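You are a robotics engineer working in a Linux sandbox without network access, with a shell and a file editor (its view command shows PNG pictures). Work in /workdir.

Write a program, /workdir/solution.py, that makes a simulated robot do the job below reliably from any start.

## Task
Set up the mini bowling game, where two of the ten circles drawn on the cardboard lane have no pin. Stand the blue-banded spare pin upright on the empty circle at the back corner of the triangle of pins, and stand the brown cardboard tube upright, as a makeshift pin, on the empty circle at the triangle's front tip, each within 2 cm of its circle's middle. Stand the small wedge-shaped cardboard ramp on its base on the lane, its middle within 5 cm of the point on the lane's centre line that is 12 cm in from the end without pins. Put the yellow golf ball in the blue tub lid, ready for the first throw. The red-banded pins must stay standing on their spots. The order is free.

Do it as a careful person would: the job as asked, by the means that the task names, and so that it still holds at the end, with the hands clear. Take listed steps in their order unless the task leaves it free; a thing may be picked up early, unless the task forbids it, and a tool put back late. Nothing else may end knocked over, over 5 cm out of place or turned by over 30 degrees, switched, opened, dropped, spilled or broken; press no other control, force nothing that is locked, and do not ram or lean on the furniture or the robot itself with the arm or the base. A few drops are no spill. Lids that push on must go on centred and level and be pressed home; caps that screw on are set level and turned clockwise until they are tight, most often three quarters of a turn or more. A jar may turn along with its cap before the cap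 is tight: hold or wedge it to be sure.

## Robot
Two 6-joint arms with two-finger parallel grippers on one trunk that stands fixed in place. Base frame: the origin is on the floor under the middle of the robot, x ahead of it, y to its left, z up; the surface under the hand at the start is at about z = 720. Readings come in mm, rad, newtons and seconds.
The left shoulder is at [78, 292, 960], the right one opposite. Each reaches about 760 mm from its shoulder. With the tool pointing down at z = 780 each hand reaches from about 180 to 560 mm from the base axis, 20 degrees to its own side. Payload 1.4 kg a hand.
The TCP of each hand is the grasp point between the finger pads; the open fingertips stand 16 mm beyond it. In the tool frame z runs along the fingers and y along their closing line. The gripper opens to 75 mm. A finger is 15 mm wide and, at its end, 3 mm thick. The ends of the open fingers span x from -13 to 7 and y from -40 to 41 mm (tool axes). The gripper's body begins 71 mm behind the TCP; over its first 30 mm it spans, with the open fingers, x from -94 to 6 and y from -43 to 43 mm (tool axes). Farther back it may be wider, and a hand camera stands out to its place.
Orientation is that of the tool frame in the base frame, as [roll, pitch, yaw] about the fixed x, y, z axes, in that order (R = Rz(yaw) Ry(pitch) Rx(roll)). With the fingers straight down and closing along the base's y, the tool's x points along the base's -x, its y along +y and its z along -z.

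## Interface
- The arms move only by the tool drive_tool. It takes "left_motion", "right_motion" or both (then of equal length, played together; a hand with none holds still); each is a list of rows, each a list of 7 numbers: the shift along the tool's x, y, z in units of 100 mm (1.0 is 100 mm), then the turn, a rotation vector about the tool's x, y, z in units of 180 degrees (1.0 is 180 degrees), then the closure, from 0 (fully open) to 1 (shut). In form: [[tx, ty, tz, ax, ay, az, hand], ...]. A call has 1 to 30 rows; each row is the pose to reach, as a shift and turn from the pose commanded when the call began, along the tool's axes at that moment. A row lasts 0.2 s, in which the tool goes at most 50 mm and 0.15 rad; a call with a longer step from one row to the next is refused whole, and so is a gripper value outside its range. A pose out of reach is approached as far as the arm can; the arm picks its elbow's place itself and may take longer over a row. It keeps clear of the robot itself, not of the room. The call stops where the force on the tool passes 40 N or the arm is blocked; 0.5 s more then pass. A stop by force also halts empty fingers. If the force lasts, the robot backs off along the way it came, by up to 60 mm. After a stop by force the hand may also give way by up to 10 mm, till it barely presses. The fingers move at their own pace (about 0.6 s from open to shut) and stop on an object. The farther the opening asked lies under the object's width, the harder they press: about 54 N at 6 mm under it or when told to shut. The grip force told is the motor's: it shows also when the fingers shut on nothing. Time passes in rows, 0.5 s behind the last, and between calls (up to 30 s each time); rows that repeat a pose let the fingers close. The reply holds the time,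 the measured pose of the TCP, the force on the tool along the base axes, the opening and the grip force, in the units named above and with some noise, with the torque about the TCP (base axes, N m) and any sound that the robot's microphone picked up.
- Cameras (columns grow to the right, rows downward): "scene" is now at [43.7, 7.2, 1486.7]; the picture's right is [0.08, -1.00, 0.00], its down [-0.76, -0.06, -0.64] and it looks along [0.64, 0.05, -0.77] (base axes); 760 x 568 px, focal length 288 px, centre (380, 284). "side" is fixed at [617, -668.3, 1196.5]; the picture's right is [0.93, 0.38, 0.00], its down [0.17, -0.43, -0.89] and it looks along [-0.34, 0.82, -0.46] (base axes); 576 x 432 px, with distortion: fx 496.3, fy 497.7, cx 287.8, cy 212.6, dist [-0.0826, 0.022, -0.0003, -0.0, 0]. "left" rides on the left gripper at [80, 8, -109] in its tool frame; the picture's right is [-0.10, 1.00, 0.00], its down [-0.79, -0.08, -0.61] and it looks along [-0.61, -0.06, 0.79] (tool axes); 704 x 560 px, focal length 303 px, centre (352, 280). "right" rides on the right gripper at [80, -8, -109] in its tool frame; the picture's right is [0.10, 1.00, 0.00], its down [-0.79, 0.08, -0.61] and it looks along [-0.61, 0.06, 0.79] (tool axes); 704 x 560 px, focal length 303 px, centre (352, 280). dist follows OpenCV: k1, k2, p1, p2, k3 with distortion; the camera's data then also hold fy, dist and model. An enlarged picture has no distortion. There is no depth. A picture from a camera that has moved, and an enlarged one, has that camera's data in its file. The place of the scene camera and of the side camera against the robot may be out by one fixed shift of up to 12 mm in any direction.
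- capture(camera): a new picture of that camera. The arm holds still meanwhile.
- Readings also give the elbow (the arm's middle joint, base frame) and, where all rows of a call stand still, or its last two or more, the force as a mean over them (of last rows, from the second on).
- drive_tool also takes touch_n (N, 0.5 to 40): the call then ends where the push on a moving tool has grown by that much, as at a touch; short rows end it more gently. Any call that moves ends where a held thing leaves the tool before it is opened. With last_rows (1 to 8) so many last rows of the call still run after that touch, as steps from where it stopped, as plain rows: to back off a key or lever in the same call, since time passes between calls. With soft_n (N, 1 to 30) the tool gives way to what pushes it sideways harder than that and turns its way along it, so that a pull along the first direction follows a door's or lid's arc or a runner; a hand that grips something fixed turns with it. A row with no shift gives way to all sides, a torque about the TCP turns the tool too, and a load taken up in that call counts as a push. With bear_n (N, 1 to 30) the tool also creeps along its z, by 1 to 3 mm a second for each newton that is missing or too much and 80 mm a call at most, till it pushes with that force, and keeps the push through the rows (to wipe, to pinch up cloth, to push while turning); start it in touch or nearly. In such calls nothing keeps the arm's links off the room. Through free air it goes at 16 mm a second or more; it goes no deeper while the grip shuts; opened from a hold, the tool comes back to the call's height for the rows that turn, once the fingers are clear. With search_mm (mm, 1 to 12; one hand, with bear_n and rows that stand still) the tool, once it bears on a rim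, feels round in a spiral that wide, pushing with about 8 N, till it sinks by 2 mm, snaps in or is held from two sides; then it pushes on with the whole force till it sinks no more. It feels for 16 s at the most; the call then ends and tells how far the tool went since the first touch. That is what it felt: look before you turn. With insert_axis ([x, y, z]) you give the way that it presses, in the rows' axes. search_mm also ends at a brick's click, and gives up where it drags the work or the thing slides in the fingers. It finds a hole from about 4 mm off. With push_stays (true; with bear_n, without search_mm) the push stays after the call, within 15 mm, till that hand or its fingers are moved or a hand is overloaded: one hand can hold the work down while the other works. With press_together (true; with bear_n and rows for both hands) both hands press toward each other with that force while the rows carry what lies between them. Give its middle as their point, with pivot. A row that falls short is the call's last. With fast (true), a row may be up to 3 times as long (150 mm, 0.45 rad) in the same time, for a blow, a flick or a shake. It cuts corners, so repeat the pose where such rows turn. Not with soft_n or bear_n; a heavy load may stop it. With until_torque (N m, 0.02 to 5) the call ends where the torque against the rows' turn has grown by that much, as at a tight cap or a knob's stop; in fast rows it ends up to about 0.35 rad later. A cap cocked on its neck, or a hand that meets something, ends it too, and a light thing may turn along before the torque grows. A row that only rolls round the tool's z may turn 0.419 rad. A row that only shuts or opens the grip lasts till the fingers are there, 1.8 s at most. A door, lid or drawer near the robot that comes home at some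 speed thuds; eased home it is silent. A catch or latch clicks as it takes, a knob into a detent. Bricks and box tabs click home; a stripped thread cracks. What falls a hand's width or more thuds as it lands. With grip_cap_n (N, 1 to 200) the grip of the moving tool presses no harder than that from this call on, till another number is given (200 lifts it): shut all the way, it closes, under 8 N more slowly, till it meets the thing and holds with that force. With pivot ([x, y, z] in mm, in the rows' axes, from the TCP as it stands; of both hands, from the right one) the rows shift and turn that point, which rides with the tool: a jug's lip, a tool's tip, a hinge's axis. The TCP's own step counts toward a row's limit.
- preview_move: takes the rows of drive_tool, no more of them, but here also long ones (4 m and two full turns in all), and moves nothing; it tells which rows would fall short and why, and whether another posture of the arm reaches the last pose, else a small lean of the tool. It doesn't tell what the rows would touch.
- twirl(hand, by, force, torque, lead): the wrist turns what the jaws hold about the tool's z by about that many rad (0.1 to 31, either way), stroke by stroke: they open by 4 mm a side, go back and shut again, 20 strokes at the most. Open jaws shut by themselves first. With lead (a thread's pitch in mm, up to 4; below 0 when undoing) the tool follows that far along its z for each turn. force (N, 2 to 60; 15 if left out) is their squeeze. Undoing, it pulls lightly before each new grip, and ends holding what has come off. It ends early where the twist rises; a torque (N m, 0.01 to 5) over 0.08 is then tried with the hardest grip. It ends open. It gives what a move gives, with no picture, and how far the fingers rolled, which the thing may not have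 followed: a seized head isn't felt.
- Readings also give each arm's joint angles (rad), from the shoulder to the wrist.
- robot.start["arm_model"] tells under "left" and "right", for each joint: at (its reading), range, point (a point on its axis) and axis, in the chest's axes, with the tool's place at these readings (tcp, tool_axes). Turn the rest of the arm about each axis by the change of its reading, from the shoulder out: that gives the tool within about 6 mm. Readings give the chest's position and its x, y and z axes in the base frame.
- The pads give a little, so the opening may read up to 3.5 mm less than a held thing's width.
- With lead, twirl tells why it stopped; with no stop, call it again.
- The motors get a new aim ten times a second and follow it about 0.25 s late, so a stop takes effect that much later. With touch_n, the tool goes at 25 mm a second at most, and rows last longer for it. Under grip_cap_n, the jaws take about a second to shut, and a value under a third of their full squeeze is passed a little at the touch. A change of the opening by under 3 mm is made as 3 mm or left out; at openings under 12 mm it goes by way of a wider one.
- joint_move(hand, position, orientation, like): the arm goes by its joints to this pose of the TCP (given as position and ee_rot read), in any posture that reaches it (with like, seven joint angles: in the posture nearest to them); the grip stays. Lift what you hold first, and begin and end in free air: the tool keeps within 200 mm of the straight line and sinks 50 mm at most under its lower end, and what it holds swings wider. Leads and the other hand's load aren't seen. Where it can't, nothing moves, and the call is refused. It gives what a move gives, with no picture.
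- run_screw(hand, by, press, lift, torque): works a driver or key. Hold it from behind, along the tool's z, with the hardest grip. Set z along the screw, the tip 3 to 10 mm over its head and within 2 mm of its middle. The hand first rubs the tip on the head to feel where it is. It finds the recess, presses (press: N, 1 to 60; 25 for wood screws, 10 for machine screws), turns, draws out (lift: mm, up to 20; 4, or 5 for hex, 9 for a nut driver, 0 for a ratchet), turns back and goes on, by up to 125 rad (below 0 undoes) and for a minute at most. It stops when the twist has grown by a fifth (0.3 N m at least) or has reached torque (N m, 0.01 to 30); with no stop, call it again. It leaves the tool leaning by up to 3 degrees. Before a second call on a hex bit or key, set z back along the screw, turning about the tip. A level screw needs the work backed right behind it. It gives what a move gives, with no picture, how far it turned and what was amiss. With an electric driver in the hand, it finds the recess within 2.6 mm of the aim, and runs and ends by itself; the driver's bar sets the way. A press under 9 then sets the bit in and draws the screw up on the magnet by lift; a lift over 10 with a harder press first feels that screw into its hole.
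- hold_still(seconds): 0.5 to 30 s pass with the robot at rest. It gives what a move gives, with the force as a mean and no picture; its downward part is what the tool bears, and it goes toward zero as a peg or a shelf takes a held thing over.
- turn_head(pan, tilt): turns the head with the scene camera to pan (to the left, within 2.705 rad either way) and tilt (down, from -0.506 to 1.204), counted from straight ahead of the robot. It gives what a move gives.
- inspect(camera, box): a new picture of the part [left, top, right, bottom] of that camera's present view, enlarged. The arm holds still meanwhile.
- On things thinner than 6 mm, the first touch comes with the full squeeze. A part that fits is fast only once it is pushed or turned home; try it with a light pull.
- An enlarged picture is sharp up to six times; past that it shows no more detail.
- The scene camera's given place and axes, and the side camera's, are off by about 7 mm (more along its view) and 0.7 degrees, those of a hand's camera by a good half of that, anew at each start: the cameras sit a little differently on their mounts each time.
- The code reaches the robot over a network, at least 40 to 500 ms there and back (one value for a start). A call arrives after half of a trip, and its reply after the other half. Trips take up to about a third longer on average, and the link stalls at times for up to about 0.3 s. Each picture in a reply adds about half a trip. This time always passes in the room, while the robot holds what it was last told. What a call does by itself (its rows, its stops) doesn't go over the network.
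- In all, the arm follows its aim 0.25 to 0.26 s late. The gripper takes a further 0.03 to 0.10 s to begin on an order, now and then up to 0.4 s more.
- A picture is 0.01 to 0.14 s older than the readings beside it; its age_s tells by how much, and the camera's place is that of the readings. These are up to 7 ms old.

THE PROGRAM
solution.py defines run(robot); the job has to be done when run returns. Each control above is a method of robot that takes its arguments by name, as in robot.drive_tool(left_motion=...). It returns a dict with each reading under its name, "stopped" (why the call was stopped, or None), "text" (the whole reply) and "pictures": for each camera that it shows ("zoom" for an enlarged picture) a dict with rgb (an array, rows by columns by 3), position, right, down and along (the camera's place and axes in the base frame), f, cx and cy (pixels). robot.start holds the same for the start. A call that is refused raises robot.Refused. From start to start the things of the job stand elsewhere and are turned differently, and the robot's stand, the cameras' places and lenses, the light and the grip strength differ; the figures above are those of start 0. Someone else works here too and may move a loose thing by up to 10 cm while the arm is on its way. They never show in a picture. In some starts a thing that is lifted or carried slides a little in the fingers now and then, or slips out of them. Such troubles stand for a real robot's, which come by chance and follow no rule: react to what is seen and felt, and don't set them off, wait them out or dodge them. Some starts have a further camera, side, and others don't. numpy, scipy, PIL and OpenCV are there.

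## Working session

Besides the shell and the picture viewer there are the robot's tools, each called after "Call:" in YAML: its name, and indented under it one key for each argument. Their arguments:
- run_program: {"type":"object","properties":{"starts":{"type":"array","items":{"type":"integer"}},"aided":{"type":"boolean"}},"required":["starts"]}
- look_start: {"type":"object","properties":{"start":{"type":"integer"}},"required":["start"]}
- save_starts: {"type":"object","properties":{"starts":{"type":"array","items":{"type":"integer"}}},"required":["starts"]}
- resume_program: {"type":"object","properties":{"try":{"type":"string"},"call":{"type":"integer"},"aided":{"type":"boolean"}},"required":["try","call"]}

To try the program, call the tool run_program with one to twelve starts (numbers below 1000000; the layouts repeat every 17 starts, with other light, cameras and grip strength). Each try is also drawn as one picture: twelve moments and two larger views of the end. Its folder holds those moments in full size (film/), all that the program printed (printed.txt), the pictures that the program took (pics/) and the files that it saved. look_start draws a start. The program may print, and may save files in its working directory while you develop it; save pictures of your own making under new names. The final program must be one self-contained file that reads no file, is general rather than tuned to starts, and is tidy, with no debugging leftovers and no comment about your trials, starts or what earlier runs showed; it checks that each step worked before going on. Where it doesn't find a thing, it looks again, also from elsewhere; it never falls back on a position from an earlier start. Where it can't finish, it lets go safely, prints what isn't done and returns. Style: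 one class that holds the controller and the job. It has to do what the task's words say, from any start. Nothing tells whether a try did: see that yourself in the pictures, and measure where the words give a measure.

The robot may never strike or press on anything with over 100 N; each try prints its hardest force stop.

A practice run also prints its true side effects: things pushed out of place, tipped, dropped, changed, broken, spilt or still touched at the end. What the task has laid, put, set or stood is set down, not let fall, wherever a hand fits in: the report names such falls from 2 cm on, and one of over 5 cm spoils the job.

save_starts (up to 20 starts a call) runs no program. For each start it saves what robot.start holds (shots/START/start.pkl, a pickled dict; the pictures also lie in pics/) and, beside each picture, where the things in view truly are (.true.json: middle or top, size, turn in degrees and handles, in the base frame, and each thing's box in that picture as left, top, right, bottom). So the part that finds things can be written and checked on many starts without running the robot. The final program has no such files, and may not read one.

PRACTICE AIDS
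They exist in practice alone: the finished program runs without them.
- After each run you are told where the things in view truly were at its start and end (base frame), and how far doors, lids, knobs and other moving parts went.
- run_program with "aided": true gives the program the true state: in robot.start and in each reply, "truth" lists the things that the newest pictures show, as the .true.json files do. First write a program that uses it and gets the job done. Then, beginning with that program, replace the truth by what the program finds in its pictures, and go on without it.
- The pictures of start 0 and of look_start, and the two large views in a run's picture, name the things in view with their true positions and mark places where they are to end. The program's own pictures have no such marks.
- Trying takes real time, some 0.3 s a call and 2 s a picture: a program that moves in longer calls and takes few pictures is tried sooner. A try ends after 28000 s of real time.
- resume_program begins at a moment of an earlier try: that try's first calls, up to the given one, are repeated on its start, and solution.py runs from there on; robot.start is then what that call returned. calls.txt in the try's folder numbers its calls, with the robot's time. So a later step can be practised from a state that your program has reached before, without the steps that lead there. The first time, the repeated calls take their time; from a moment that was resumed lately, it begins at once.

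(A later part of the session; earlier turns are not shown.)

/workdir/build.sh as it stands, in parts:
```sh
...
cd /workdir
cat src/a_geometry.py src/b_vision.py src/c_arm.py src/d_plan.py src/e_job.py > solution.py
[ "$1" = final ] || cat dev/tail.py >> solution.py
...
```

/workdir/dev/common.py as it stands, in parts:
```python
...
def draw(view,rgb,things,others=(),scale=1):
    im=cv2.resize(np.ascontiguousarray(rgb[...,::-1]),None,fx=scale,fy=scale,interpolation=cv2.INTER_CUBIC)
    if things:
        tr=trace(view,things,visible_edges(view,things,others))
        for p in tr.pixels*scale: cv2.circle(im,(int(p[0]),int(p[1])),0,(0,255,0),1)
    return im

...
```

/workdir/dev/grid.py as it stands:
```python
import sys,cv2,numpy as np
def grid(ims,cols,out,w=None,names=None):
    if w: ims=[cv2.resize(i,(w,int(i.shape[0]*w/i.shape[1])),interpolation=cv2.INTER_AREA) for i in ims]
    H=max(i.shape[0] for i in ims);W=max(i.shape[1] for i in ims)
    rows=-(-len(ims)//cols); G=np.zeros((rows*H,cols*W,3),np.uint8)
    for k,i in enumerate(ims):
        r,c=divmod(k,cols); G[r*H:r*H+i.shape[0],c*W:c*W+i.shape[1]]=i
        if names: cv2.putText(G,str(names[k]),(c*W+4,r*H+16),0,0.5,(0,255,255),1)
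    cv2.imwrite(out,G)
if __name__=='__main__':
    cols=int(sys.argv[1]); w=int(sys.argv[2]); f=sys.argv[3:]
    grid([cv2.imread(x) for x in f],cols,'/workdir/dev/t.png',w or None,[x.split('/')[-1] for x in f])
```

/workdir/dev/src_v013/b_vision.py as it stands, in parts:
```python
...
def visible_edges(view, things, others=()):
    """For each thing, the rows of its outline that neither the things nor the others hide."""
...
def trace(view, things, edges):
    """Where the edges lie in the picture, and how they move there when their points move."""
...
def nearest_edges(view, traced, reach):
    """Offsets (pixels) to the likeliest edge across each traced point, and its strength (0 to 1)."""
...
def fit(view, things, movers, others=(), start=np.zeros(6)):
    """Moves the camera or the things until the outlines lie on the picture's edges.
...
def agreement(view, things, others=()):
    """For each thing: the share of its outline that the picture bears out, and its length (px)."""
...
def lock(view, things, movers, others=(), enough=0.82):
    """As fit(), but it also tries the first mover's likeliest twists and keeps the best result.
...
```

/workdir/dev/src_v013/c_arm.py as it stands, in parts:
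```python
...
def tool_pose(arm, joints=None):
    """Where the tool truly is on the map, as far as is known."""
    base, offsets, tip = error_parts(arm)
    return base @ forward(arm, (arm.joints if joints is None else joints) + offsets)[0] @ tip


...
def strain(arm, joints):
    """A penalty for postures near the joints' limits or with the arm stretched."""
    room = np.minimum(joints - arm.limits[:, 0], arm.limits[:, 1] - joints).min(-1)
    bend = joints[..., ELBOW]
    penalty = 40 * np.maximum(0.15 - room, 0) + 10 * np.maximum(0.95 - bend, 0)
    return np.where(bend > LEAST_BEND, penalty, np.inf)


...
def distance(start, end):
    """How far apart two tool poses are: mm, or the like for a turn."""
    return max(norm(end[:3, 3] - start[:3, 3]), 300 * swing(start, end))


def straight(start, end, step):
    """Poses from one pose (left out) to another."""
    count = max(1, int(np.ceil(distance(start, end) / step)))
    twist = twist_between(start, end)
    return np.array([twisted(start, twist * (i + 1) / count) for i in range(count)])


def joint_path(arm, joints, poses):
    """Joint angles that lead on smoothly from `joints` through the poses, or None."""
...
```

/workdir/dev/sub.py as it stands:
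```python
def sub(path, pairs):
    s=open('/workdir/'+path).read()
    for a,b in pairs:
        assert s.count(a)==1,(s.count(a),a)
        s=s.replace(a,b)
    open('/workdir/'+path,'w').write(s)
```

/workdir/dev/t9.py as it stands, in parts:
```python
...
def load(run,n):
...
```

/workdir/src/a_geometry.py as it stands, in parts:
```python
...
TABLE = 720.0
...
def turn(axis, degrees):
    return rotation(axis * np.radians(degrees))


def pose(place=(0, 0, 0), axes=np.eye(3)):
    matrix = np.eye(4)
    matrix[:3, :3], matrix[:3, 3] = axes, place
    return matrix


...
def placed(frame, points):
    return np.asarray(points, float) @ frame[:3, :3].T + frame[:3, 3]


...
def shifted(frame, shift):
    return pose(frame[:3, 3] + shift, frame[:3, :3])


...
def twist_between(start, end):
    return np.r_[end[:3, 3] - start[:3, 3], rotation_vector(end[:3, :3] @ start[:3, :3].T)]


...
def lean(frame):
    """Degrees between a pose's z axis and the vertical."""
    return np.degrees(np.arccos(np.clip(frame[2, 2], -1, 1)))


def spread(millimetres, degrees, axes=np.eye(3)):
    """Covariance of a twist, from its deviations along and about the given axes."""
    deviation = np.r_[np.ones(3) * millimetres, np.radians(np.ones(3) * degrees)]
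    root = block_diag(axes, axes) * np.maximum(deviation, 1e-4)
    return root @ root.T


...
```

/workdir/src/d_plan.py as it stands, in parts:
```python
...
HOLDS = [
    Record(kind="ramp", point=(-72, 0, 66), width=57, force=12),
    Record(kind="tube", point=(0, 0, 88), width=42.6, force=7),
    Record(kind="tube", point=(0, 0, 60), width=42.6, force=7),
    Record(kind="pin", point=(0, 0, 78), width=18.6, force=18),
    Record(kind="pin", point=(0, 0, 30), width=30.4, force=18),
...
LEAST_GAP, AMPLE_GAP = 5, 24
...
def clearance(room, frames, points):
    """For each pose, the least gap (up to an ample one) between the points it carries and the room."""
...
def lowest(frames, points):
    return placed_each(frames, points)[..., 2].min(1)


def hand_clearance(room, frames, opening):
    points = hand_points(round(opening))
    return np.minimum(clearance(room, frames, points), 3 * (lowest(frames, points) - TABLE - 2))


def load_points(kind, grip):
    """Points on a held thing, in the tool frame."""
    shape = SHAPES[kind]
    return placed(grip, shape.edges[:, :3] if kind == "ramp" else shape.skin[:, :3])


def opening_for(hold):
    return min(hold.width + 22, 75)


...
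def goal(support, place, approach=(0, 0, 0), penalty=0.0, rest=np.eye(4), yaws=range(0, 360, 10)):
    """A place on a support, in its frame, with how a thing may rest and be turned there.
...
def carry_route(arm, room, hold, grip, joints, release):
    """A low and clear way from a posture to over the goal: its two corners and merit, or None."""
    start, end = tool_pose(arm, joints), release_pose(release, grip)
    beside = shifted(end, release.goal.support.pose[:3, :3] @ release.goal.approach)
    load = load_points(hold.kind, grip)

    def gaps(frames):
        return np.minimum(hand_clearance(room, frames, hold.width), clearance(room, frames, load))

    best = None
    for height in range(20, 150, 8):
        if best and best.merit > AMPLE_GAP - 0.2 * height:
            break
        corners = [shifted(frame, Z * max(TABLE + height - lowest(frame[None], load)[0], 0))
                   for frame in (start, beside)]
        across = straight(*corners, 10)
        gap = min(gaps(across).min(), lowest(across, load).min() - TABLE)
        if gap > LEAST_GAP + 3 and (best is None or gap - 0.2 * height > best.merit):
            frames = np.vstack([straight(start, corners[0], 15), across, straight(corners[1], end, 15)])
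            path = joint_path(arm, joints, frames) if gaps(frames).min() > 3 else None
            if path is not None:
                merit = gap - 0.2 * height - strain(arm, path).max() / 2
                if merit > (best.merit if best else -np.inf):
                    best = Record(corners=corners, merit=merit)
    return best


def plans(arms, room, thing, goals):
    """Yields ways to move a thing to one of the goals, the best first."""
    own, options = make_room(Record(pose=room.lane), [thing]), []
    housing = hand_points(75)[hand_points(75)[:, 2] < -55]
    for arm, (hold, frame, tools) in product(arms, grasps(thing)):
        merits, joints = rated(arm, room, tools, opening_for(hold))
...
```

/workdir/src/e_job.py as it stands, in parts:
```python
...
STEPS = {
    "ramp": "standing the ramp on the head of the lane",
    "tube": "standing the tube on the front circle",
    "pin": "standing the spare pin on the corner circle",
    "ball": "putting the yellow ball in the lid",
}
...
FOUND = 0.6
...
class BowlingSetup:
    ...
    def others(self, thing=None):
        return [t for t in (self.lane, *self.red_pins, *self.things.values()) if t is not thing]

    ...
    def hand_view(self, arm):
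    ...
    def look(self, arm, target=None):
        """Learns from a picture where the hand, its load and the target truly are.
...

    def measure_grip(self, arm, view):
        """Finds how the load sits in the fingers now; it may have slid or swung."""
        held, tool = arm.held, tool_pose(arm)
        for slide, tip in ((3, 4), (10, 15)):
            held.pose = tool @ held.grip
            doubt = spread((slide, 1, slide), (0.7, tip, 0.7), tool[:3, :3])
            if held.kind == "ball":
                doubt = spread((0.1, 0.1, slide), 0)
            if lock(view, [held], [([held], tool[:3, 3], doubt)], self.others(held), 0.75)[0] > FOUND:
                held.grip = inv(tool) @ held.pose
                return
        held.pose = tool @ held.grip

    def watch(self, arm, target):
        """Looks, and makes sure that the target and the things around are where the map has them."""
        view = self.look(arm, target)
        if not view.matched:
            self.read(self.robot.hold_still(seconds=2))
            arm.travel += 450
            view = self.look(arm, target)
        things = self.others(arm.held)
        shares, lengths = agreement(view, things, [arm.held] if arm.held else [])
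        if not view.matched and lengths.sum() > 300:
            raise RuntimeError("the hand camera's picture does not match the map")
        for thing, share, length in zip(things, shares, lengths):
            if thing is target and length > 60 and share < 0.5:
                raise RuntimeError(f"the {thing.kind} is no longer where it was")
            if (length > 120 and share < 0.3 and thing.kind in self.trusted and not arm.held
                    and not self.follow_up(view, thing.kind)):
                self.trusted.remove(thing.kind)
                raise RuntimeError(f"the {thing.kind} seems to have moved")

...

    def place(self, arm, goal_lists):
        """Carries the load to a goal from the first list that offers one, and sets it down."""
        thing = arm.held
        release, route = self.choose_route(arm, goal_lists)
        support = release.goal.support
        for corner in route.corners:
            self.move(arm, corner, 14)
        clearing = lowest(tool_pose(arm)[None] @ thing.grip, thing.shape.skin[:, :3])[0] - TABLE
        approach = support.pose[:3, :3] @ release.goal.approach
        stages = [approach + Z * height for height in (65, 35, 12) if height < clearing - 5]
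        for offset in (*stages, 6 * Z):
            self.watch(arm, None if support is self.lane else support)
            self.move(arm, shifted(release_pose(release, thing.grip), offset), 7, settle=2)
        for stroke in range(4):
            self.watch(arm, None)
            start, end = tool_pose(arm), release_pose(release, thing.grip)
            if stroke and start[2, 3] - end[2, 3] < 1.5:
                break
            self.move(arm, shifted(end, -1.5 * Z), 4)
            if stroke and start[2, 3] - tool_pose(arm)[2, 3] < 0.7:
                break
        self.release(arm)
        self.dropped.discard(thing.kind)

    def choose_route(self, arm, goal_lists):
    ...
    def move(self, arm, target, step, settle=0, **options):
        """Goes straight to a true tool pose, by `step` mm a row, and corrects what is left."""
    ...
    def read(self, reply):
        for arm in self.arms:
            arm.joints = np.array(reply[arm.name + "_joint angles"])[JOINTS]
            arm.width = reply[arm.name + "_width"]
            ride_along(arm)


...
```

View /workdir/dev/t.png

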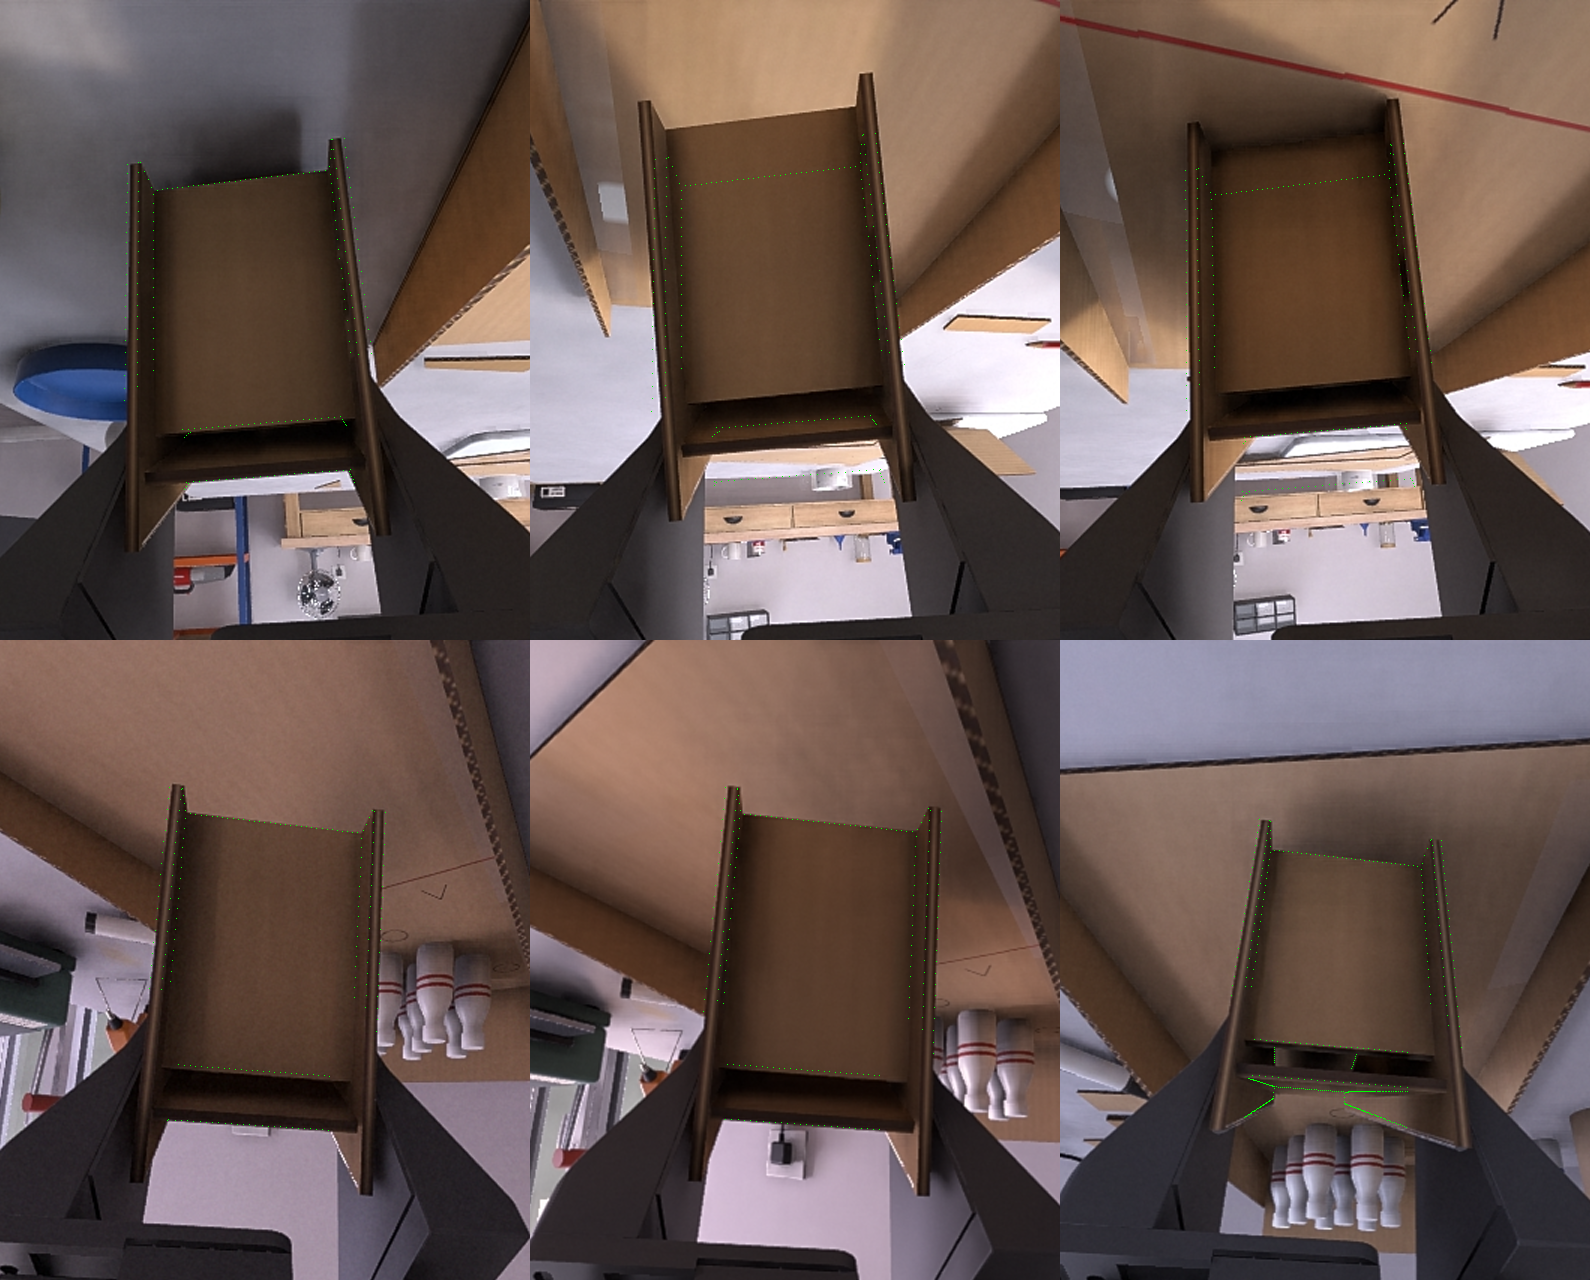

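```bash
cd /workdir && python - <<'E'
import sys; sys.path.insert(0,'dev')
from sub import sub
s=open('src/e_job.py').read()
i=s.index('    def measure_grip'); j=s.index('    def watch(')
s=s[:i]+'''    def measure_grip(self, arm, view):
        """Finds how the load sits in the fingers now; it may have slid down or swung."""
        held, tool = arm.held, tool_pose(arm)
        before, best = tool @ held.grip, FOUND
        for drop, slide, tip in ((0, 3, 4), (7, 3, 4), (14, 3, 4), (7, 8, 15)):
            held.pose = shifted(before, -drop * Z)
            doubt = spread((slide, 1, slide), (0.7, tip, 0.7), tool[:3, :3])
            if held.kind == "ball":
                doubt = spread((0.1, 0.1, slide), 0)
            enough = FOUND if slide < 5 else 0.85
            share = lock(view, [held], [([held], tool[:3, 3], doubt)], self.others(held), enough)[0]
            if share > best:
                best, held.grip = share + 0.04, inv(tool) @ held.pose
            if best > 0.93:
                break
        held.pose = tool @ held.grip

'''+s[j:]
open('src/e_job.py','w').write(s)
E
cd dev && cat > t15.py <<'E'
from t9 import *
from multiprocessing import Pool
def one(a):
    run,n=a; job,arm,P,t=load(run,n); r=arm.held; hold=[h for h in HOLDS if h.kind==r.kind][0]
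    view=job.hand_view(arm); g0=r.grip; t0=time.time(); job.measure_grip(arm,view); g=r.grip; tool=tool_pose(arm); dt=time.time()-t0
    def d(a,b): 
        return '%5.1f/%4.1f'%((tool@a)[2,3]-(tool@b)[2,3] if r.kind!='ramp' else placed(tool@a,(-93,0,0))[2]-placed(tool@b,(-93,0,0))[2],np.degrees(np.linalg.norm(twist_between(a,b)[3:])))
    s='%s %2d %4s share %.2f change %s %.0fs |'%(run,n,r.kind,agreement(view,[r],job.others(r))[0][0],d(g,g0),dt)
    for up,rot in ((5,0),(11,0),(18,0),(6,10),(3,-18)):
        if rot and r.kind=='ball': continue
        r.grip=inv(tool)@shifted(tool@pose(axes=turn(Y,rot))@g,up*Z); job.measure_grip(arm,view); s+=' '+d(r.grip,g)
    return s
if __name__=='__main__':
    C=[('015_start1',8),('015_start1',10)]; rng=np.random.default_rng(int(sys.argv[1]))
    for d in sorted(glob.glob('/workdir/runs/013_*')):
        L=[l for k,l in pickle.load(open(d+'/log.pkl','rb')) if k=='look']
        for kind in STEPS:
            ns=[l['n'] for l in L if l['held']==kind]; C.append((d.split('/')[-1],int(rng.choice(ns[:3]))))
    with Pool(2) as p:
        for o in sorted(p.map(one,C[:int(sys.argv[2])]),key=lambda s:s.split()[2]): print(o,flush=True)
E
OMP_NUM_THREADS=1 timeout 570 python t15.py 0 50
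```

```text
013_start101 46 ball share 1.00 change   1.1/ 0.0 0s |   1.6/ 0.0   0.3/ 0.0   0.3/ 0.0
013_start215 45 ball share 1.00 change   1.3/ 0.0 0s |   0.3/ 0.0   0.3/ 0.0   0.3/ 0.0
013_start333 46 ball share 1.00 change  -0.9/ 0.0 0s |   2.8/ 0.0   3.1/ 0.0   3.1/ 0.0
013_start34 47 ball share 0.96 change  -1.3/ 0.0 0s |   2.8/ 0.0   2.7/ 0.0   2.7/ 0.0
013_start36 46 ball share 1.00 change   0.3/ 0.0 0s |   4.0/ 0.0   3.9/ 0.0  17.5/ 0.0
013_start39 45 ball share 1.00 change   0.3/ 0.0 0s |   3.1/ 0.0   2.4/ 0.0   2.4/ 0.0
013_start4444 44 ball share 1.00 change   0.4/ 0.0 0s |   0.2/ 0.0   0.5/ 0.0   0.5/ 0.0
013_start47 42 ball share 1.00 change  -0.6/ 0.0 0s |   0.2/ 0.0   0.4/ 0.0   0.4/ 0.0
013_start49 45 ball share 0.98 change  -0.6/ 0.0 0s |  -2.2/ 0.0  -2.5/ 0.0  15.5/ 0.0
013_start50 46 ball share 1.00 change  -0.0/ 0.0 0s |   0.4/ 0.0   0.3/ 0.0   0.3/ 0.0
013_start52 43 ball share 1.00 change   1.0/ 0.0 0s |   0.2/ 0.0   0.6/ 0.0   0.6/ 0.0
013_start60 44 ball share 1.00 change  -1.2/ 0.0 0s |   5.1/ 0.0  11.0/ 0.0   4.9/ 0.0
013_start101 35  pin share 0.88 change   0.2/ 0.2 1s |  -0.2/ 0.1  -0.3/ 0.2   0.8/ 0.6   0.1/ 0.0   0.4/ 0.5
013_start215 32  pin share 0.80 change   0.9/ 0.9 2s |   1.2/ 0.6   0.9/ 0.4   0.9/ 0.4  -0.9/ 5.5  -0.0/ 0.3
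013_start333 33  pin share 0.93 change  -0.2/ 0.3 0s |  -0.3/ 0.2   0.6/ 0.4   0.6/ 0.4  -0.2/ 0.3   0.2/ 0.2
013_start34 35  pin share 0.90 change   0.3/ 0.0 0s |  -0.5/ 0.1   1.3/ 0.4   1.3/ 0.4   0.2/ 0.1   0.2/ 0.2
013_start36 32  pin share 0.91 change  -0.2/ 0.3 0s |   1.4/ 0.4   1.1/ 0.3   1.1/ 0.3   4.6/ 7.6  -0.2/ 0.1
013_start39 35  pin share 0.93 change  -0.1/ 0.2 0s |  -0.4/ 0.2   0.9/ 0.4   0.9/ 0.4  -0.2/ 0.2  -0.1/ 0.2
013_start4444 33  pin share 0.89 change   0.1/ 1.3 0s |  -0.6/ 0.4   1.4/ 0.7   1.4/ 0.7  -0.3/ 0.3   0.1/ 0.3
013_start47 32  pin share 0.93 change   0.3/ 0.2 0s |   1.4/ 0.5   0.9/ 0.4   0.9/ 0.4   0.0/ 0.1   0.3/ 0.4
013_start49 32  pin share 0.87 change  -3.1/ 0.4 2s |   2.5/ 0.2   2.2/ 0.2   2.2/ 0.2   1.9/ 0.4   1.3/ 0.4
013_start50 34  pin share 0.87 change   0.1/ 0.5 2s |  -0.2/ 0.3  -0.4/ 0.3   0.9/ 0.7  -2.8/ 5.1   0.1/ 0.2
013_start52 30  pin share 0.81 change  -0.7/ 0.2 1s |  -0.8/ 0.2   0.7/ 0.2   0.7/ 0.2  -0.9/ 1.0  -1.2/ 0.3
013_start60 32  pin share 0.89 change  -0.6/ 0.4 0s |   2.8/ 0.3   2.0/ 0.2   2.0/ 0.2  -1.5/ 1.0  -0.9/ 0.2
015_start1  8 ramp share 0.87 change  -7.9/12.9 2s |  -2.6/ 2.5   1.4/ 2.9   1.4/ 2.9  -0.3/ 3.1  -0.9/17.5
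015_start1 10 ramp share 0.93 change  -7.9/ 5.5 0s |  -4.2/ 2.8  -4.2/ 2.8  -0.3/ 0.5   1.3/ 7.0  -4.2/ 9.2
013_start101  9 ramp share 0.85 change  -0.2/ 2.4 2s |  -2.1/ 2.7  -0.0/ 0.3  -0.0/ 0.3   1.5/ 4.4   2.3/ 8.9
013_start215  7 ramp share 0.88 change   0.1/ 1.1 1s |  -0.5/ 1.0   0.1/ 0.1   0.1/ 0.1   0.9/ 2.1  -2.5/ 1.6
013_start333  7 ramp share 0.87 change  -1.6/ 0.5 1s |  -2.2/ 1.7  -0.2/ 1.2  -0.2/ 1.2   1.2/ 3.7   4.4/17.6
013_start34  8 ramp share 0.84 change  -0.1/ 0.9 1s |  -0.2/ 0.5   1.3/ 2.0   1.3/ 2.0   1.0/ 3.6  -0.1/ 0.3
013_start36  8 ramp share 0.98 change   1.2/ 0.5 0s |  -3.1/ 0.8   0.1/ 0.0   0.1/ 0.0   0.2/ 3.3   0.3/ 3.2
013_start39  8 ramp share 0.96 change  -1.5/ 0.2 0s |  -3.2/ 0.8  -3.2/ 0.8  -0.8/ 0.1  -2.3/ 2.2  -3.1/ 0.8
013_start4444  8 ramp share 0.95 change   0.1/ 2.4 1s |  -0.2/ 0.4   1.3/ 1.5   0.1/ 0.1  -1.3/ 2.1   0.0/ 0.2
013_start47  9 ramp share 0.99 change   0.4/ 1.9 1s |  -2.1/ 2.8   0.1/ 0.3   0.1/ 0.3  -0.7/ 3.9   1.6/14.3
013_start49  7 ramp share 0.88 change  -0.1/ 0.3 2s |  -0.8/ 2.4   0.9/ 0.3   0.9/ 0.3  -0.8/ 2.4  -0.8/ 2.4
013_start50  7 ramp share 0.82 change  -1.7/ 1.5 2s |  -2.1/ 2.6   0.2/ 0.9   0.2/ 0.9  -0.3/ 3.5   2.4/ 9.3
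013_start52  8 ramp share 0.99 change   0.8/ 0.6 0s |  -3.0/ 1.5   0.1/ 2.8   3.5/ 6.4   0.0/ 2.8  -0.4/ 0.5
013_start60  7 ramp share 0.77 change  -0.0/ 0.3 2s |   0.3/ 2.0   1.5/ 3.2   1.1/ 2.4   1.3/ 6.2   0.4/ 2.0
013_start101 22 tube share 0.92 change  -6.3/ 0.1 0s |   0.3/ 1.7   0.4/ 1.6   0.4/ 1.6   0.3/ 1.9   0.2/ 0.4
013_start215 20 tube share 1.00 change  -1.4/ 0.7 0s |   1.8/ 0.9   1.8/ 0.9   1.8/ 0.9  -0.3/ 1.7  -0.2/ 0.1
013_start333 22 tube share 0.99 change   0.0/ 0.0 0s |  -0.0/ 0.0   0.9/ 3.5   0.9/ 3.5  -0.0/ 0.0   0.1/ 0.5
013_start34 22 tube share 0.94 change   0.1/ 0.1 0s |  -0.0/ 0.0   0.2/ 1.4   0.2/ 1.4   0.1/ 1.7   0.1/ 0.4
013_start36 19 tube share 0.99 change   0.5/ 0.1 0s |  -0.0/ 0.0  -0.1/ 0.0   0.2/ 0.1   0.0/ 0.1   0.5/ 0.6
013_start39 23 tube share 0.99 change   0.0/ 0.1 0s |   0.2/ 0.1   0.2/ 0.1   0.2/ 0.1   0.0/ 0.0   0.3/ 0.6
013_start4444 22 tube share 0.98 change   0.0/ 0.0 0s |   0.2/ 0.9   0.0/ 0.0   0.0/ 0.0   0.0/ 0.0  -0.1/ 1.9
013_start47 20 tube share 0.98 change   0.3/ 1.4 0s |   0.7/ 2.5   1.9/ 5.2   1.9/ 5.2   1.9/ 5.5  -0.2/ 1.7
013_start49 21 tube share 1.00 change   0.1/ 0.1 0s |  -0.1/ 0.0   0.2/ 0.2   0.2/ 0.2   0.3/ 0.0   0.4/ 0.6
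013_start50 21 tube share 0.97 change  -0.1/ 0.3 0s |  -0.0/ 0.1  -0.0/ 0.1   0.0/ 0.1   0.2/ 1.7  -0.0/ 0.0
013_start52 18 tube share 1.00 change  -0.7/ 1.9 0s |  -0.1/ 0.1  -0.1/ 0.1  -0.0/ 0.1  -0.1/ 0.1  -0.0/ 0.1
013_start60 21 tube share 0.98 change   0.1/ 0.1 0s |   0.2/ 0.1   0.1/ 0.1   0.1/ 0.1  -0.0/ 0.0   0.3/ 0.4
```

```bash
cd /workdir && python - <<'E'
import sys; sys.path.insert(0,'dev')
from sub import sub
s=open('src/e_job.py').read()
i=s.index('    def measure_grip'); j=s.index('    def watch(')
s=s[:i]+'''    def measure_grip(self, arm, view):
        """Finds how the load sits in the fingers now; it may have slid down or swung."""
        held, tool = arm.held, tool_pose(arm)
        doubt = spread((3, 1, 3), (0.7, 4, 0.7), tool[:3, :3])
        if held.kind == "ball":
            doubt = spread((0.1, 0.1, 3), 0)
        before, best = held.grip, FOUND
        for drop, degrees in ((0, 0), (6, 0), (13, 0), (3, 8), (8, 13), (4, 19), (10, 26)):
            held.pose = tool @ sagged(held.kind, before, tool, drop, degrees)
            share = lock(view, [held], [([held], tool[:3, 3], doubt)], self.others(held), 0.4)[0]
            if share > best:
                best, held.grip = share + 0.03, inv(tool) @ held.pose
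        held.pose = tool @ held.grip

'''+s[j:]
i=s.index('    def place('); j=s.index('        clearing = lowest(')
s=s[:i]+'''    def place(self, arm, goal_lists):
        """Carries the load to a goal from the first list that offers one, and sets it down."""
        for _ in range(4):
            release, route = self.choose_route(arm, goal_lists)
            if self.carry(arm, route):
                break
        else:
            raise RuntimeError("it keeps shifting in the fingers")
        self.set_down(arm, release)

    def carry(self, arm, route):
        """Follows a route; returns False, and stops, where the load has shifted in the fingers."""
        planned = load_points(arm.held.kind, arm.held.grip)
        for corner in route.corners:
            if distance(tool_pose(arm), corner) > 10:
                self.move(arm, corner, 14)
                self.look(arm)
                if norm(load_points(arm.held.kind, arm.held.grip) - planned, axis=1).max() > 16:
                    return False
        return True

    def set_down(self, arm, release):
        thing, support = arm.held, release.goal.support
'''+s[j:]
open('src/e_job.py','w').write(s)
sub('src/d_plan.py',[
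('''def opening_for(hold):''','''def sagged(kind, grip, tool, drop, degrees):
    """The grip after a thing has slid down in the fingers and, if off balance, swung."""
    down = -tool[2, :3]
    lever = np.cross(load_points(kind, grip).mean(0), down)[1]
    return pose(drop * down, turn(Y, degrees * np.clip(lever / 25, -1, 1))) @ grip


def opening_for(hold):'''),
('''    """A low and clear way from a posture to over the goal: its two corners and merit, or None."""
''','''    """A low and clear way from a posture to over the goal: its two corners and merit, or None.

    A way on which the load has room to sag in the fingers is preferred.
    """
'''),
('''    load = load_points(hold.kind, grip)

    def gaps(frames):
        return np.minimum(hand_clearance(room, frames, hold.width), clearance(room, frames, load))

    best = None
    for height in range(20, 150, 8):
        if best and best.merit > AMPLE_GAP - 0.2 * height:
            break
        corners = [shifted(frame, Z * max(TABLE + height - lowest(frame[None], load)[0], 0))
                   for frame in (start, beside)]
        across = straight(*corners, 10)
        gap = min(gaps(across).min(), lowest(across, load).min() - TABLE)
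        if gap > LEAST_GAP + 3 and (best is None or gap - 0.2 * height > best.merit):
            frames = np.vstack([straight(start, corners[0], 15), across, straight(corners[1], end, 15)])
            path = joint_path(arm, joints, frames) if gaps(frames).min() > 3 else None
            if path is not None:
                merit = gap - 0.2 * height - strain(arm, path).max() / 2
                if merit > (best.merit if best else -np.inf):
                    best = Record(corners=corners, merit=merit)
    return best
''','''    load = load_points(hold.kind, grip)
    sunk = load_points(hold.kind, sagged(hold.kind, grip, start, 10, 13))

    def gap_of(points, frames):
        return min(clearance(room, frames, points).min(), lowest(frames, points).min() - TABLE)

    def is_clear(frames, least):
        return min(hand_clearance(room, frames, hold.width).min(),
                   clearance(room, frames, load).min()) > least

    best = Record(corners=None, merit=-np.inf)
    for height in range(20, 150, 8):
        if best.merit > 32 - 0.15 * height:
            break
        corners = [shifted(frame, Z * max(TABLE + height - lowest(frame[None], load)[0], 0))
                   for frame in (start, beside)]
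        across = straight(*corners, 10)
        gap = min(hand_clearance(room, across, hold.width).min(), gap_of(load, across), 20)
        merit = gap + np.clip(gap_of(sunk, across), 0, 12) - 0.15 * height
        if gap > LEAST_GAP + 3 and merit > best.merit:
            up, down = straight(start, corners[0], 15), straight(corners[1], end, 15)
            if is_clear(np.vstack([up, down]), 3):
                path = joint_path(arm, joints, np.vstack([up, across, down]))
                merit -= np.inf if path is None else strain(arm, path).max() / 2
                if merit > best.merit:
                    best = Record(corners=corners, merit=merit)
    return best if best.corners else None
'''),
])
sub('dev/t15.py',[('((5,0),(11,0),(18,0),(6,10),(3,-18))','((5,0),(11,0),(16,0),(6,10),(3,18),(10,20),(0,6))'),
("if rot and r.kind=='ball': continue","if rot and r.kind!='ramp': continue"),
("r.grip=inv(tool)@shifted(tool@pose(axes=turn(Y,rot))@g,up*Z)","r.grip=sagged(r.kind,g,tool,-up,-rot)"),
("for kind in STEPS:","for kind in ('ramp','ramp','pin'):")])
E
cd dev; OMP_NUM_THREADS=1 timeout 570 python t15.py 1 50
```

```text
013_start101 36  pin share 0.87 change  -0.1/ 0.2 0s |  -0.1/ 0.0  -0.3/ 0.2   0.6/ 0.3
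013_start215 32  pin share 0.87 change  -1.5/ 1.2 0s |   0.7/ 1.0  -0.9/ 0.2   1.9/ 0.4
013_start333 32  pin share 0.88 change   0.3/ 0.5 0s |  -0.2/ 0.3  -0.3/ 0.4   0.3/ 0.1
013_start34 34  pin share 0.88 change   0.7/ 0.2 0s |   0.0/ 0.0  -0.3/ 0.1   0.9/ 0.3
013_start36 31  pin share 0.74 change  -0.0/ 0.7 0s |  -0.5/ 0.3  -0.8/ 0.3   0.7/ 0.3
013_start39 34  pin share 0.94 change  -0.2/ 0.6 1s |   1.6/ 0.4   1.6/ 0.4   0.5/ 0.1
013_start4444 34  pin share 0.91 change   0.3/ 0.6 1s |   1.6/ 0.7   1.6/ 0.7   1.0/ 0.4
013_start47 31  pin share 0.93 change  -0.7/ 0.3 1s |  -0.4/ 0.3  -0.5/ 0.4   0.3/ 0.1
013_start49 33  pin share 0.92 change  -0.6/ 0.3 1s |  -0.4/ 0.2  -0.6/ 0.3   1.0/ 0.1
013_start50 33  pin share 0.73 change  -0.6/ 1.1 1s |  -0.2/ 0.3  -0.4/ 0.2   0.4/ 0.5
013_start52 32  pin share 0.89 change   0.2/ 0.1 1s |  -0.2/ 0.1  -0.4/ 0.1   1.1/ 0.4
013_start60 32  pin share 0.89 change  -0.6/ 0.4 1s |   2.8/ 0.3   2.8/ 0.3   1.4/ 0.1
015_start1  8 ramp share 0.81 change  -7.3/ 2.3 0s |   0.9/11.7   5.5/ 9.6  13.5/10.0   0.8/13.3  -3.1/ 7.7  -1.1/ 7.0   0.9/11.6
015_start1 10 ramp share 0.96 change -12.1/ 0.3 0s |  -0.1/ 0.2   5.1/ 0.2   0.3/ 0.5  -0.2/ 0.2  -0.5/ 0.8  -0.1/ 3.2  -3.1/ 0.8
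013_start101  8 ramp share 0.85 change   0.1/ 2.6 0s |  -0.1/ 0.8  -2.1/ 2.7  -0.0/ 0.3   1.8/ 8.4  -0.1/ 1.0   1.8/ 8.8  -2.0/ 3.2
013_start101  8 ramp share 0.85 change   0.1/ 2.6 0s |  -0.1/ 0.8  -2.1/ 2.7  -0.0/ 0.3   1.8/ 8.4  -0.1/ 1.0   1.8/ 8.8  -2.0/ 3.2
013_start215  9 ramp share 0.84 change  -0.3/ 0.7 0s |  -0.1/ 0.3  -0.2/ 0.4   0.0/ 0.0  -0.0/ 0.1  -0.2/ 0.5   0.3/ 3.1  -0.3/ 0.6
013_start215  7 ramp share 0.88 change   0.1/ 1.1 1s |  -0.4/ 1.0  -0.5/ 1.0   0.0/ 0.0  -0.4/ 0.9  -0.5/ 1.2   0.4/ 3.4  -2.4/ 1.8
013_start333  9 ramp share 0.86 change  -0.3/ 1.4 0s |  -0.1/ 0.4  -2.3/ 1.2  -0.0/ 0.2   2.0/ 8.4  -6.0/ 5.4   2.1/ 8.5  -2.2/ 1.6
013_start333  9 ramp share 0.86 change  -0.3/ 1.4 0s |  -0.1/ 0.4  -2.3/ 1.2  -0.0/ 0.2   2.0/ 8.4  -6.0/ 5.4   2.1/ 8.5  -2.2/ 1.6
013_start34  7 ramp share 0.81 change   0.4/ 0.7 1s |  -0.2/ 0.4  -2.3/ 1.6  -0.0/ 0.1  -0.0/ 0.1  -0.3/ 0.9  -0.6/ 1.9  -1.9/ 2.5
013_start34  9 ramp share 0.84 change   0.1/ 2.1 0s |  -0.2/ 0.5  -2.1/ 2.4  -0.0/ 0.2  -0.1/ 0.2  -0.2/ 0.7   0.8/ 4.9  -1.9/ 2.8
013_start36  7 ramp share 0.90 change  -0.5/ 0.3 0s |  -0.1/ 0.1  -2.5/ 0.7  -0.0/ 0.1  -0.1/ 0.1  -0.1/ 0.1  -0.1/ 0.1  -2.5/ 0.7
013_start36  9 ramp share 0.98 change   0.8/ 0.4 0s |  -0.0/ 0.0  -3.1/ 0.8   0.1/ 0.0  -0.3/ 0.2  -0.6/ 0.2  -1.0/ 0.1  -2.9/ 0.8
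013_start39  9 ramp share 0.93 change  -1.8/ 0.2 1s |  -0.2/ 0.1   1.8/ 0.6   1.7/ 0.6  -0.3/ 0.1  -0.2/ 0.1  -0.8/ 4.5  -0.3/ 0.1
013_start39  9 ramp share 0.93 change  -1.8/ 0.2 0s |  -0.2/ 0.1   1.8/ 0.6   1.7/ 0.6  -0.3/ 0.1  -0.2/ 0.1  -0.8/ 4.5  -0.3/ 0.1
013_start4444  7 ramp share 0.89 change  -0.2/ 2.0 0s |  -0.1/ 0.1   1.4/ 0.9   0.2/ 0.3  -0.3/ 0.4  -0.2/ 0.2   0.8/ 3.0  -2.0/ 3.0
013_start4444  7 ramp share 0.89 change  -0.2/ 2.0 1s |  -0.1/ 0.1   1.4/ 0.9   0.2/ 0.3  -0.3/ 0.4  -0.2/ 0.2   0.8/ 3.0  -2.0/ 3.0
013_start47  9 ramp share 0.96 change  -0.2/ 4.8 1s |  -0.0/ 0.1  -0.0/ 0.1   0.1/ 0.8   0.1/ 0.6  -0.1/ 0.6   0.5/ 4.0  -0.1/ 0.7
013_start47  9 ramp share 0.96 change  -0.2/ 4.8 1s |  -0.0/ 0.1  -0.0/ 0.1   0.1/ 0.8   0.1/ 0.6  -0.1/ 0.6   0.5/ 4.0  -0.1/ 0.7
013_start49  9 ramp share 0.86 change  -0.6/ 0.4 1s |  -0.2/ 0.3  -2.3/ 0.7   0.3/ 0.3   0.0/ 0.4  -0.2/ 0.3   0.5/ 5.8  -0.9/ 1.6
013_start49  7 ramp share 0.88 change  -0.1/ 0.3 1s |  -0.1/ 0.0  -2.3/ 0.7   0.1/ 0.1   0.0/ 0.1  -0.4/ 0.1  -0.4/ 0.0  -1.2/ 1.7
013_start50  9 ramp share 0.87 change  -0.7/ 4.8 1s |  -0.0/ 0.3  -2.1/ 3.1  -0.0/ 0.1  -0.0/ 0.1  -0.1/ 0.5  -0.2/ 2.7  -2.1/ 3.4
013_start50  7 ramp share 0.78 change   0.1/ 0.8 1s |  -0.0/ 0.2  -0.0/ 0.3   1.8/ 1.0   0.2/ 1.2  -0.1/ 0.5  -0.0/ 7.0  -0.0/ 0.4
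013_start52  7 ramp share 0.73 change   0.6/ 0.3 1s |   4.4/ 0.5  -2.6/ 1.7   0.1/ 0.1   0.2/ 0.4  -0.3/ 0.4  -4.6/ 3.7  -2.9/ 1.4
013_start52  8 ramp share 0.99 change   0.8/ 0.6 1s |  -0.1/ 0.1  -3.0/ 1.5   0.5/ 2.2   3.5/ 6.4  -5.0/ 3.6  -0.1/ 3.0  -3.0/ 1.5
013_start60  7 ramp share 0.89 change  -0.2/ 4.9 1s |   2.1/ 0.4   2.1/ 0.4   1.2/ 0.7   1.2/ 0.7  -0.0/ 0.2   0.7/ 3.8  -0.1/ 0.2
013_start60  8 ramp share 0.91 change   0.9/ 5.3 1s |   0.2/ 0.4   0.1/ 0.4   2.5/ 0.6   2.0/ 0.5  -0.0/ 0.3   1.0/ 4.2  -0.1/ 0.3
```

```bash
cd /workdir/dev && cat > t16.py <<'E'
from t9 import *
def fine(view,t,others,sig):
    tr=trace(view,[t],visible_edges(view,[t],others)); off,st=nearest_edges(view,tr,1.2+tr.blur)
    return (tr.length*np.minimum(3*st,1)*np.exp(-0.5*(off/sig)**2)).sum()/tr.length.sum(), tr.length.sum()
ims=[]
for run,n in (('015_start1',8),('015_start1',10),('013_start50',9),('013_start60',8),('013_start333',9)):
    job,arm,P,t=load(run,n); r=arm.held; view=job.hand_view(arm); g0=r.grip; tool=tool_pose(arm); R=[]
    for drop,deg in product((0,4,8,12),(-4,0,4,8,12,16,20)):
        r.pose=tool@sagged('ramp',g0,tool,drop,deg)
        for _ in range(2): fit(view,[r],[([r],tool[:3,3],spread((3,1,3),(0.7,5,0.7),tool[:3,:3]))],job.others(r))
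        g=inv(tool)@r.pose
        R.append((fine(view,r,job.others(r),1.5)[0],agreement(view,[r],job.others(r))[0][0],*(placed(r.pose,HOLDS[0].point)-placed(tool@g0,HOLDS[0].point)),np.degrees(twist_between(g0,g)[4]),lean(r.pose),r.pose))
    R.sort(key=lambda x:-x[0]); print(run,n); last=None; k=0
    for x in R:
        if last is None or np.abs(np.array(x[2:6])-last).max()>1:
            print('   ',np.array(x[:7])); last=np.array(x[2:6]); k+=1
            if k>4: break
    r.pose=R[0][-1]; ims.append(draw(view,P['rgb'],[r],scale=2)[60:760,380:980])
cv2.imwrite('t.png',np.hstack(ims[:3]))
E
python t16.py
```

```text
015_start1 8
    [  0.73   0.9    0.07  -0.87 -13.61  14.23  14.15]
    [  0.73   0.86  -0.02  -0.87 -14.25  12.93  12.85]
    [  0.73   0.9    0.09  -0.98 -13.69  14.33  14.25]
    [ 0.7   0.82  0.47 -0.83 -9.67  4.69  4.61]
    [  0.68   0.85   1.06  -2.37 -13.35  19.22  19.15]
015_start1 10
    [  0.83   0.97   0.94  -2.89 -12.78   0.63   0.22]
    [  0.81   0.94   1.16  -3.24 -13.     2.43   1.86]
    [  0.8    0.96   0.36  -1.5  -11.93  -0.32   0.93]
    [ 0.78  0.91  1.23 -2.9  -8.21  1.79  1.31]
    [ 0.75  0.94  1.23 -3.3  -9.88  5.38  4.85]
013_start50 9
    [ 0.8   0.85  1.61  1.83 -3.25  1.28  1.24]
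    [ 0.8   0.86  2.7   3.19 -2.81  4.98  4.94]
    [ 0.75  0.85  2.71  3.32 -2.21  6.76  6.7 ]
    [ 0.74  0.85  0.67  1.17 -1.52  2.87  2.82]
    [ 0.73  0.82  1.34  1.27 -5.22 -3.01  3.22]
013_start60 8
    [ 0.76  0.92 -0.7  -1.38 -0.09  4.    4.05]
    [ 0.75  0.93 -0.51 -0.33 -0.76  4.68  4.72]
    [ 0.7   0.89 -0.72 -0.46  0.29  5.86  5.87]
    [ 0.7   0.79 -0.39 -1.56  1.69  0.03  0.44]
    [ 0.7   0.87 -0.35  1.   -0.49  7.06  7.06]
013_start333 9
    [ 0.8   0.85  1.45  1.96 -2.66  0.21  0.17]
    [ 0.78  0.85  2.21  2.91 -2.    3.49  3.38]
    [ 0.75  0.83  1.75  2.12 -5.12 -3.88  4.1 ]
    [ 0.74  0.84  2.37  3.19 -1.49  5.59  5.46]
    [ 0.73  0.86  0.4   1.3  -1.    1.72  1.62]
```

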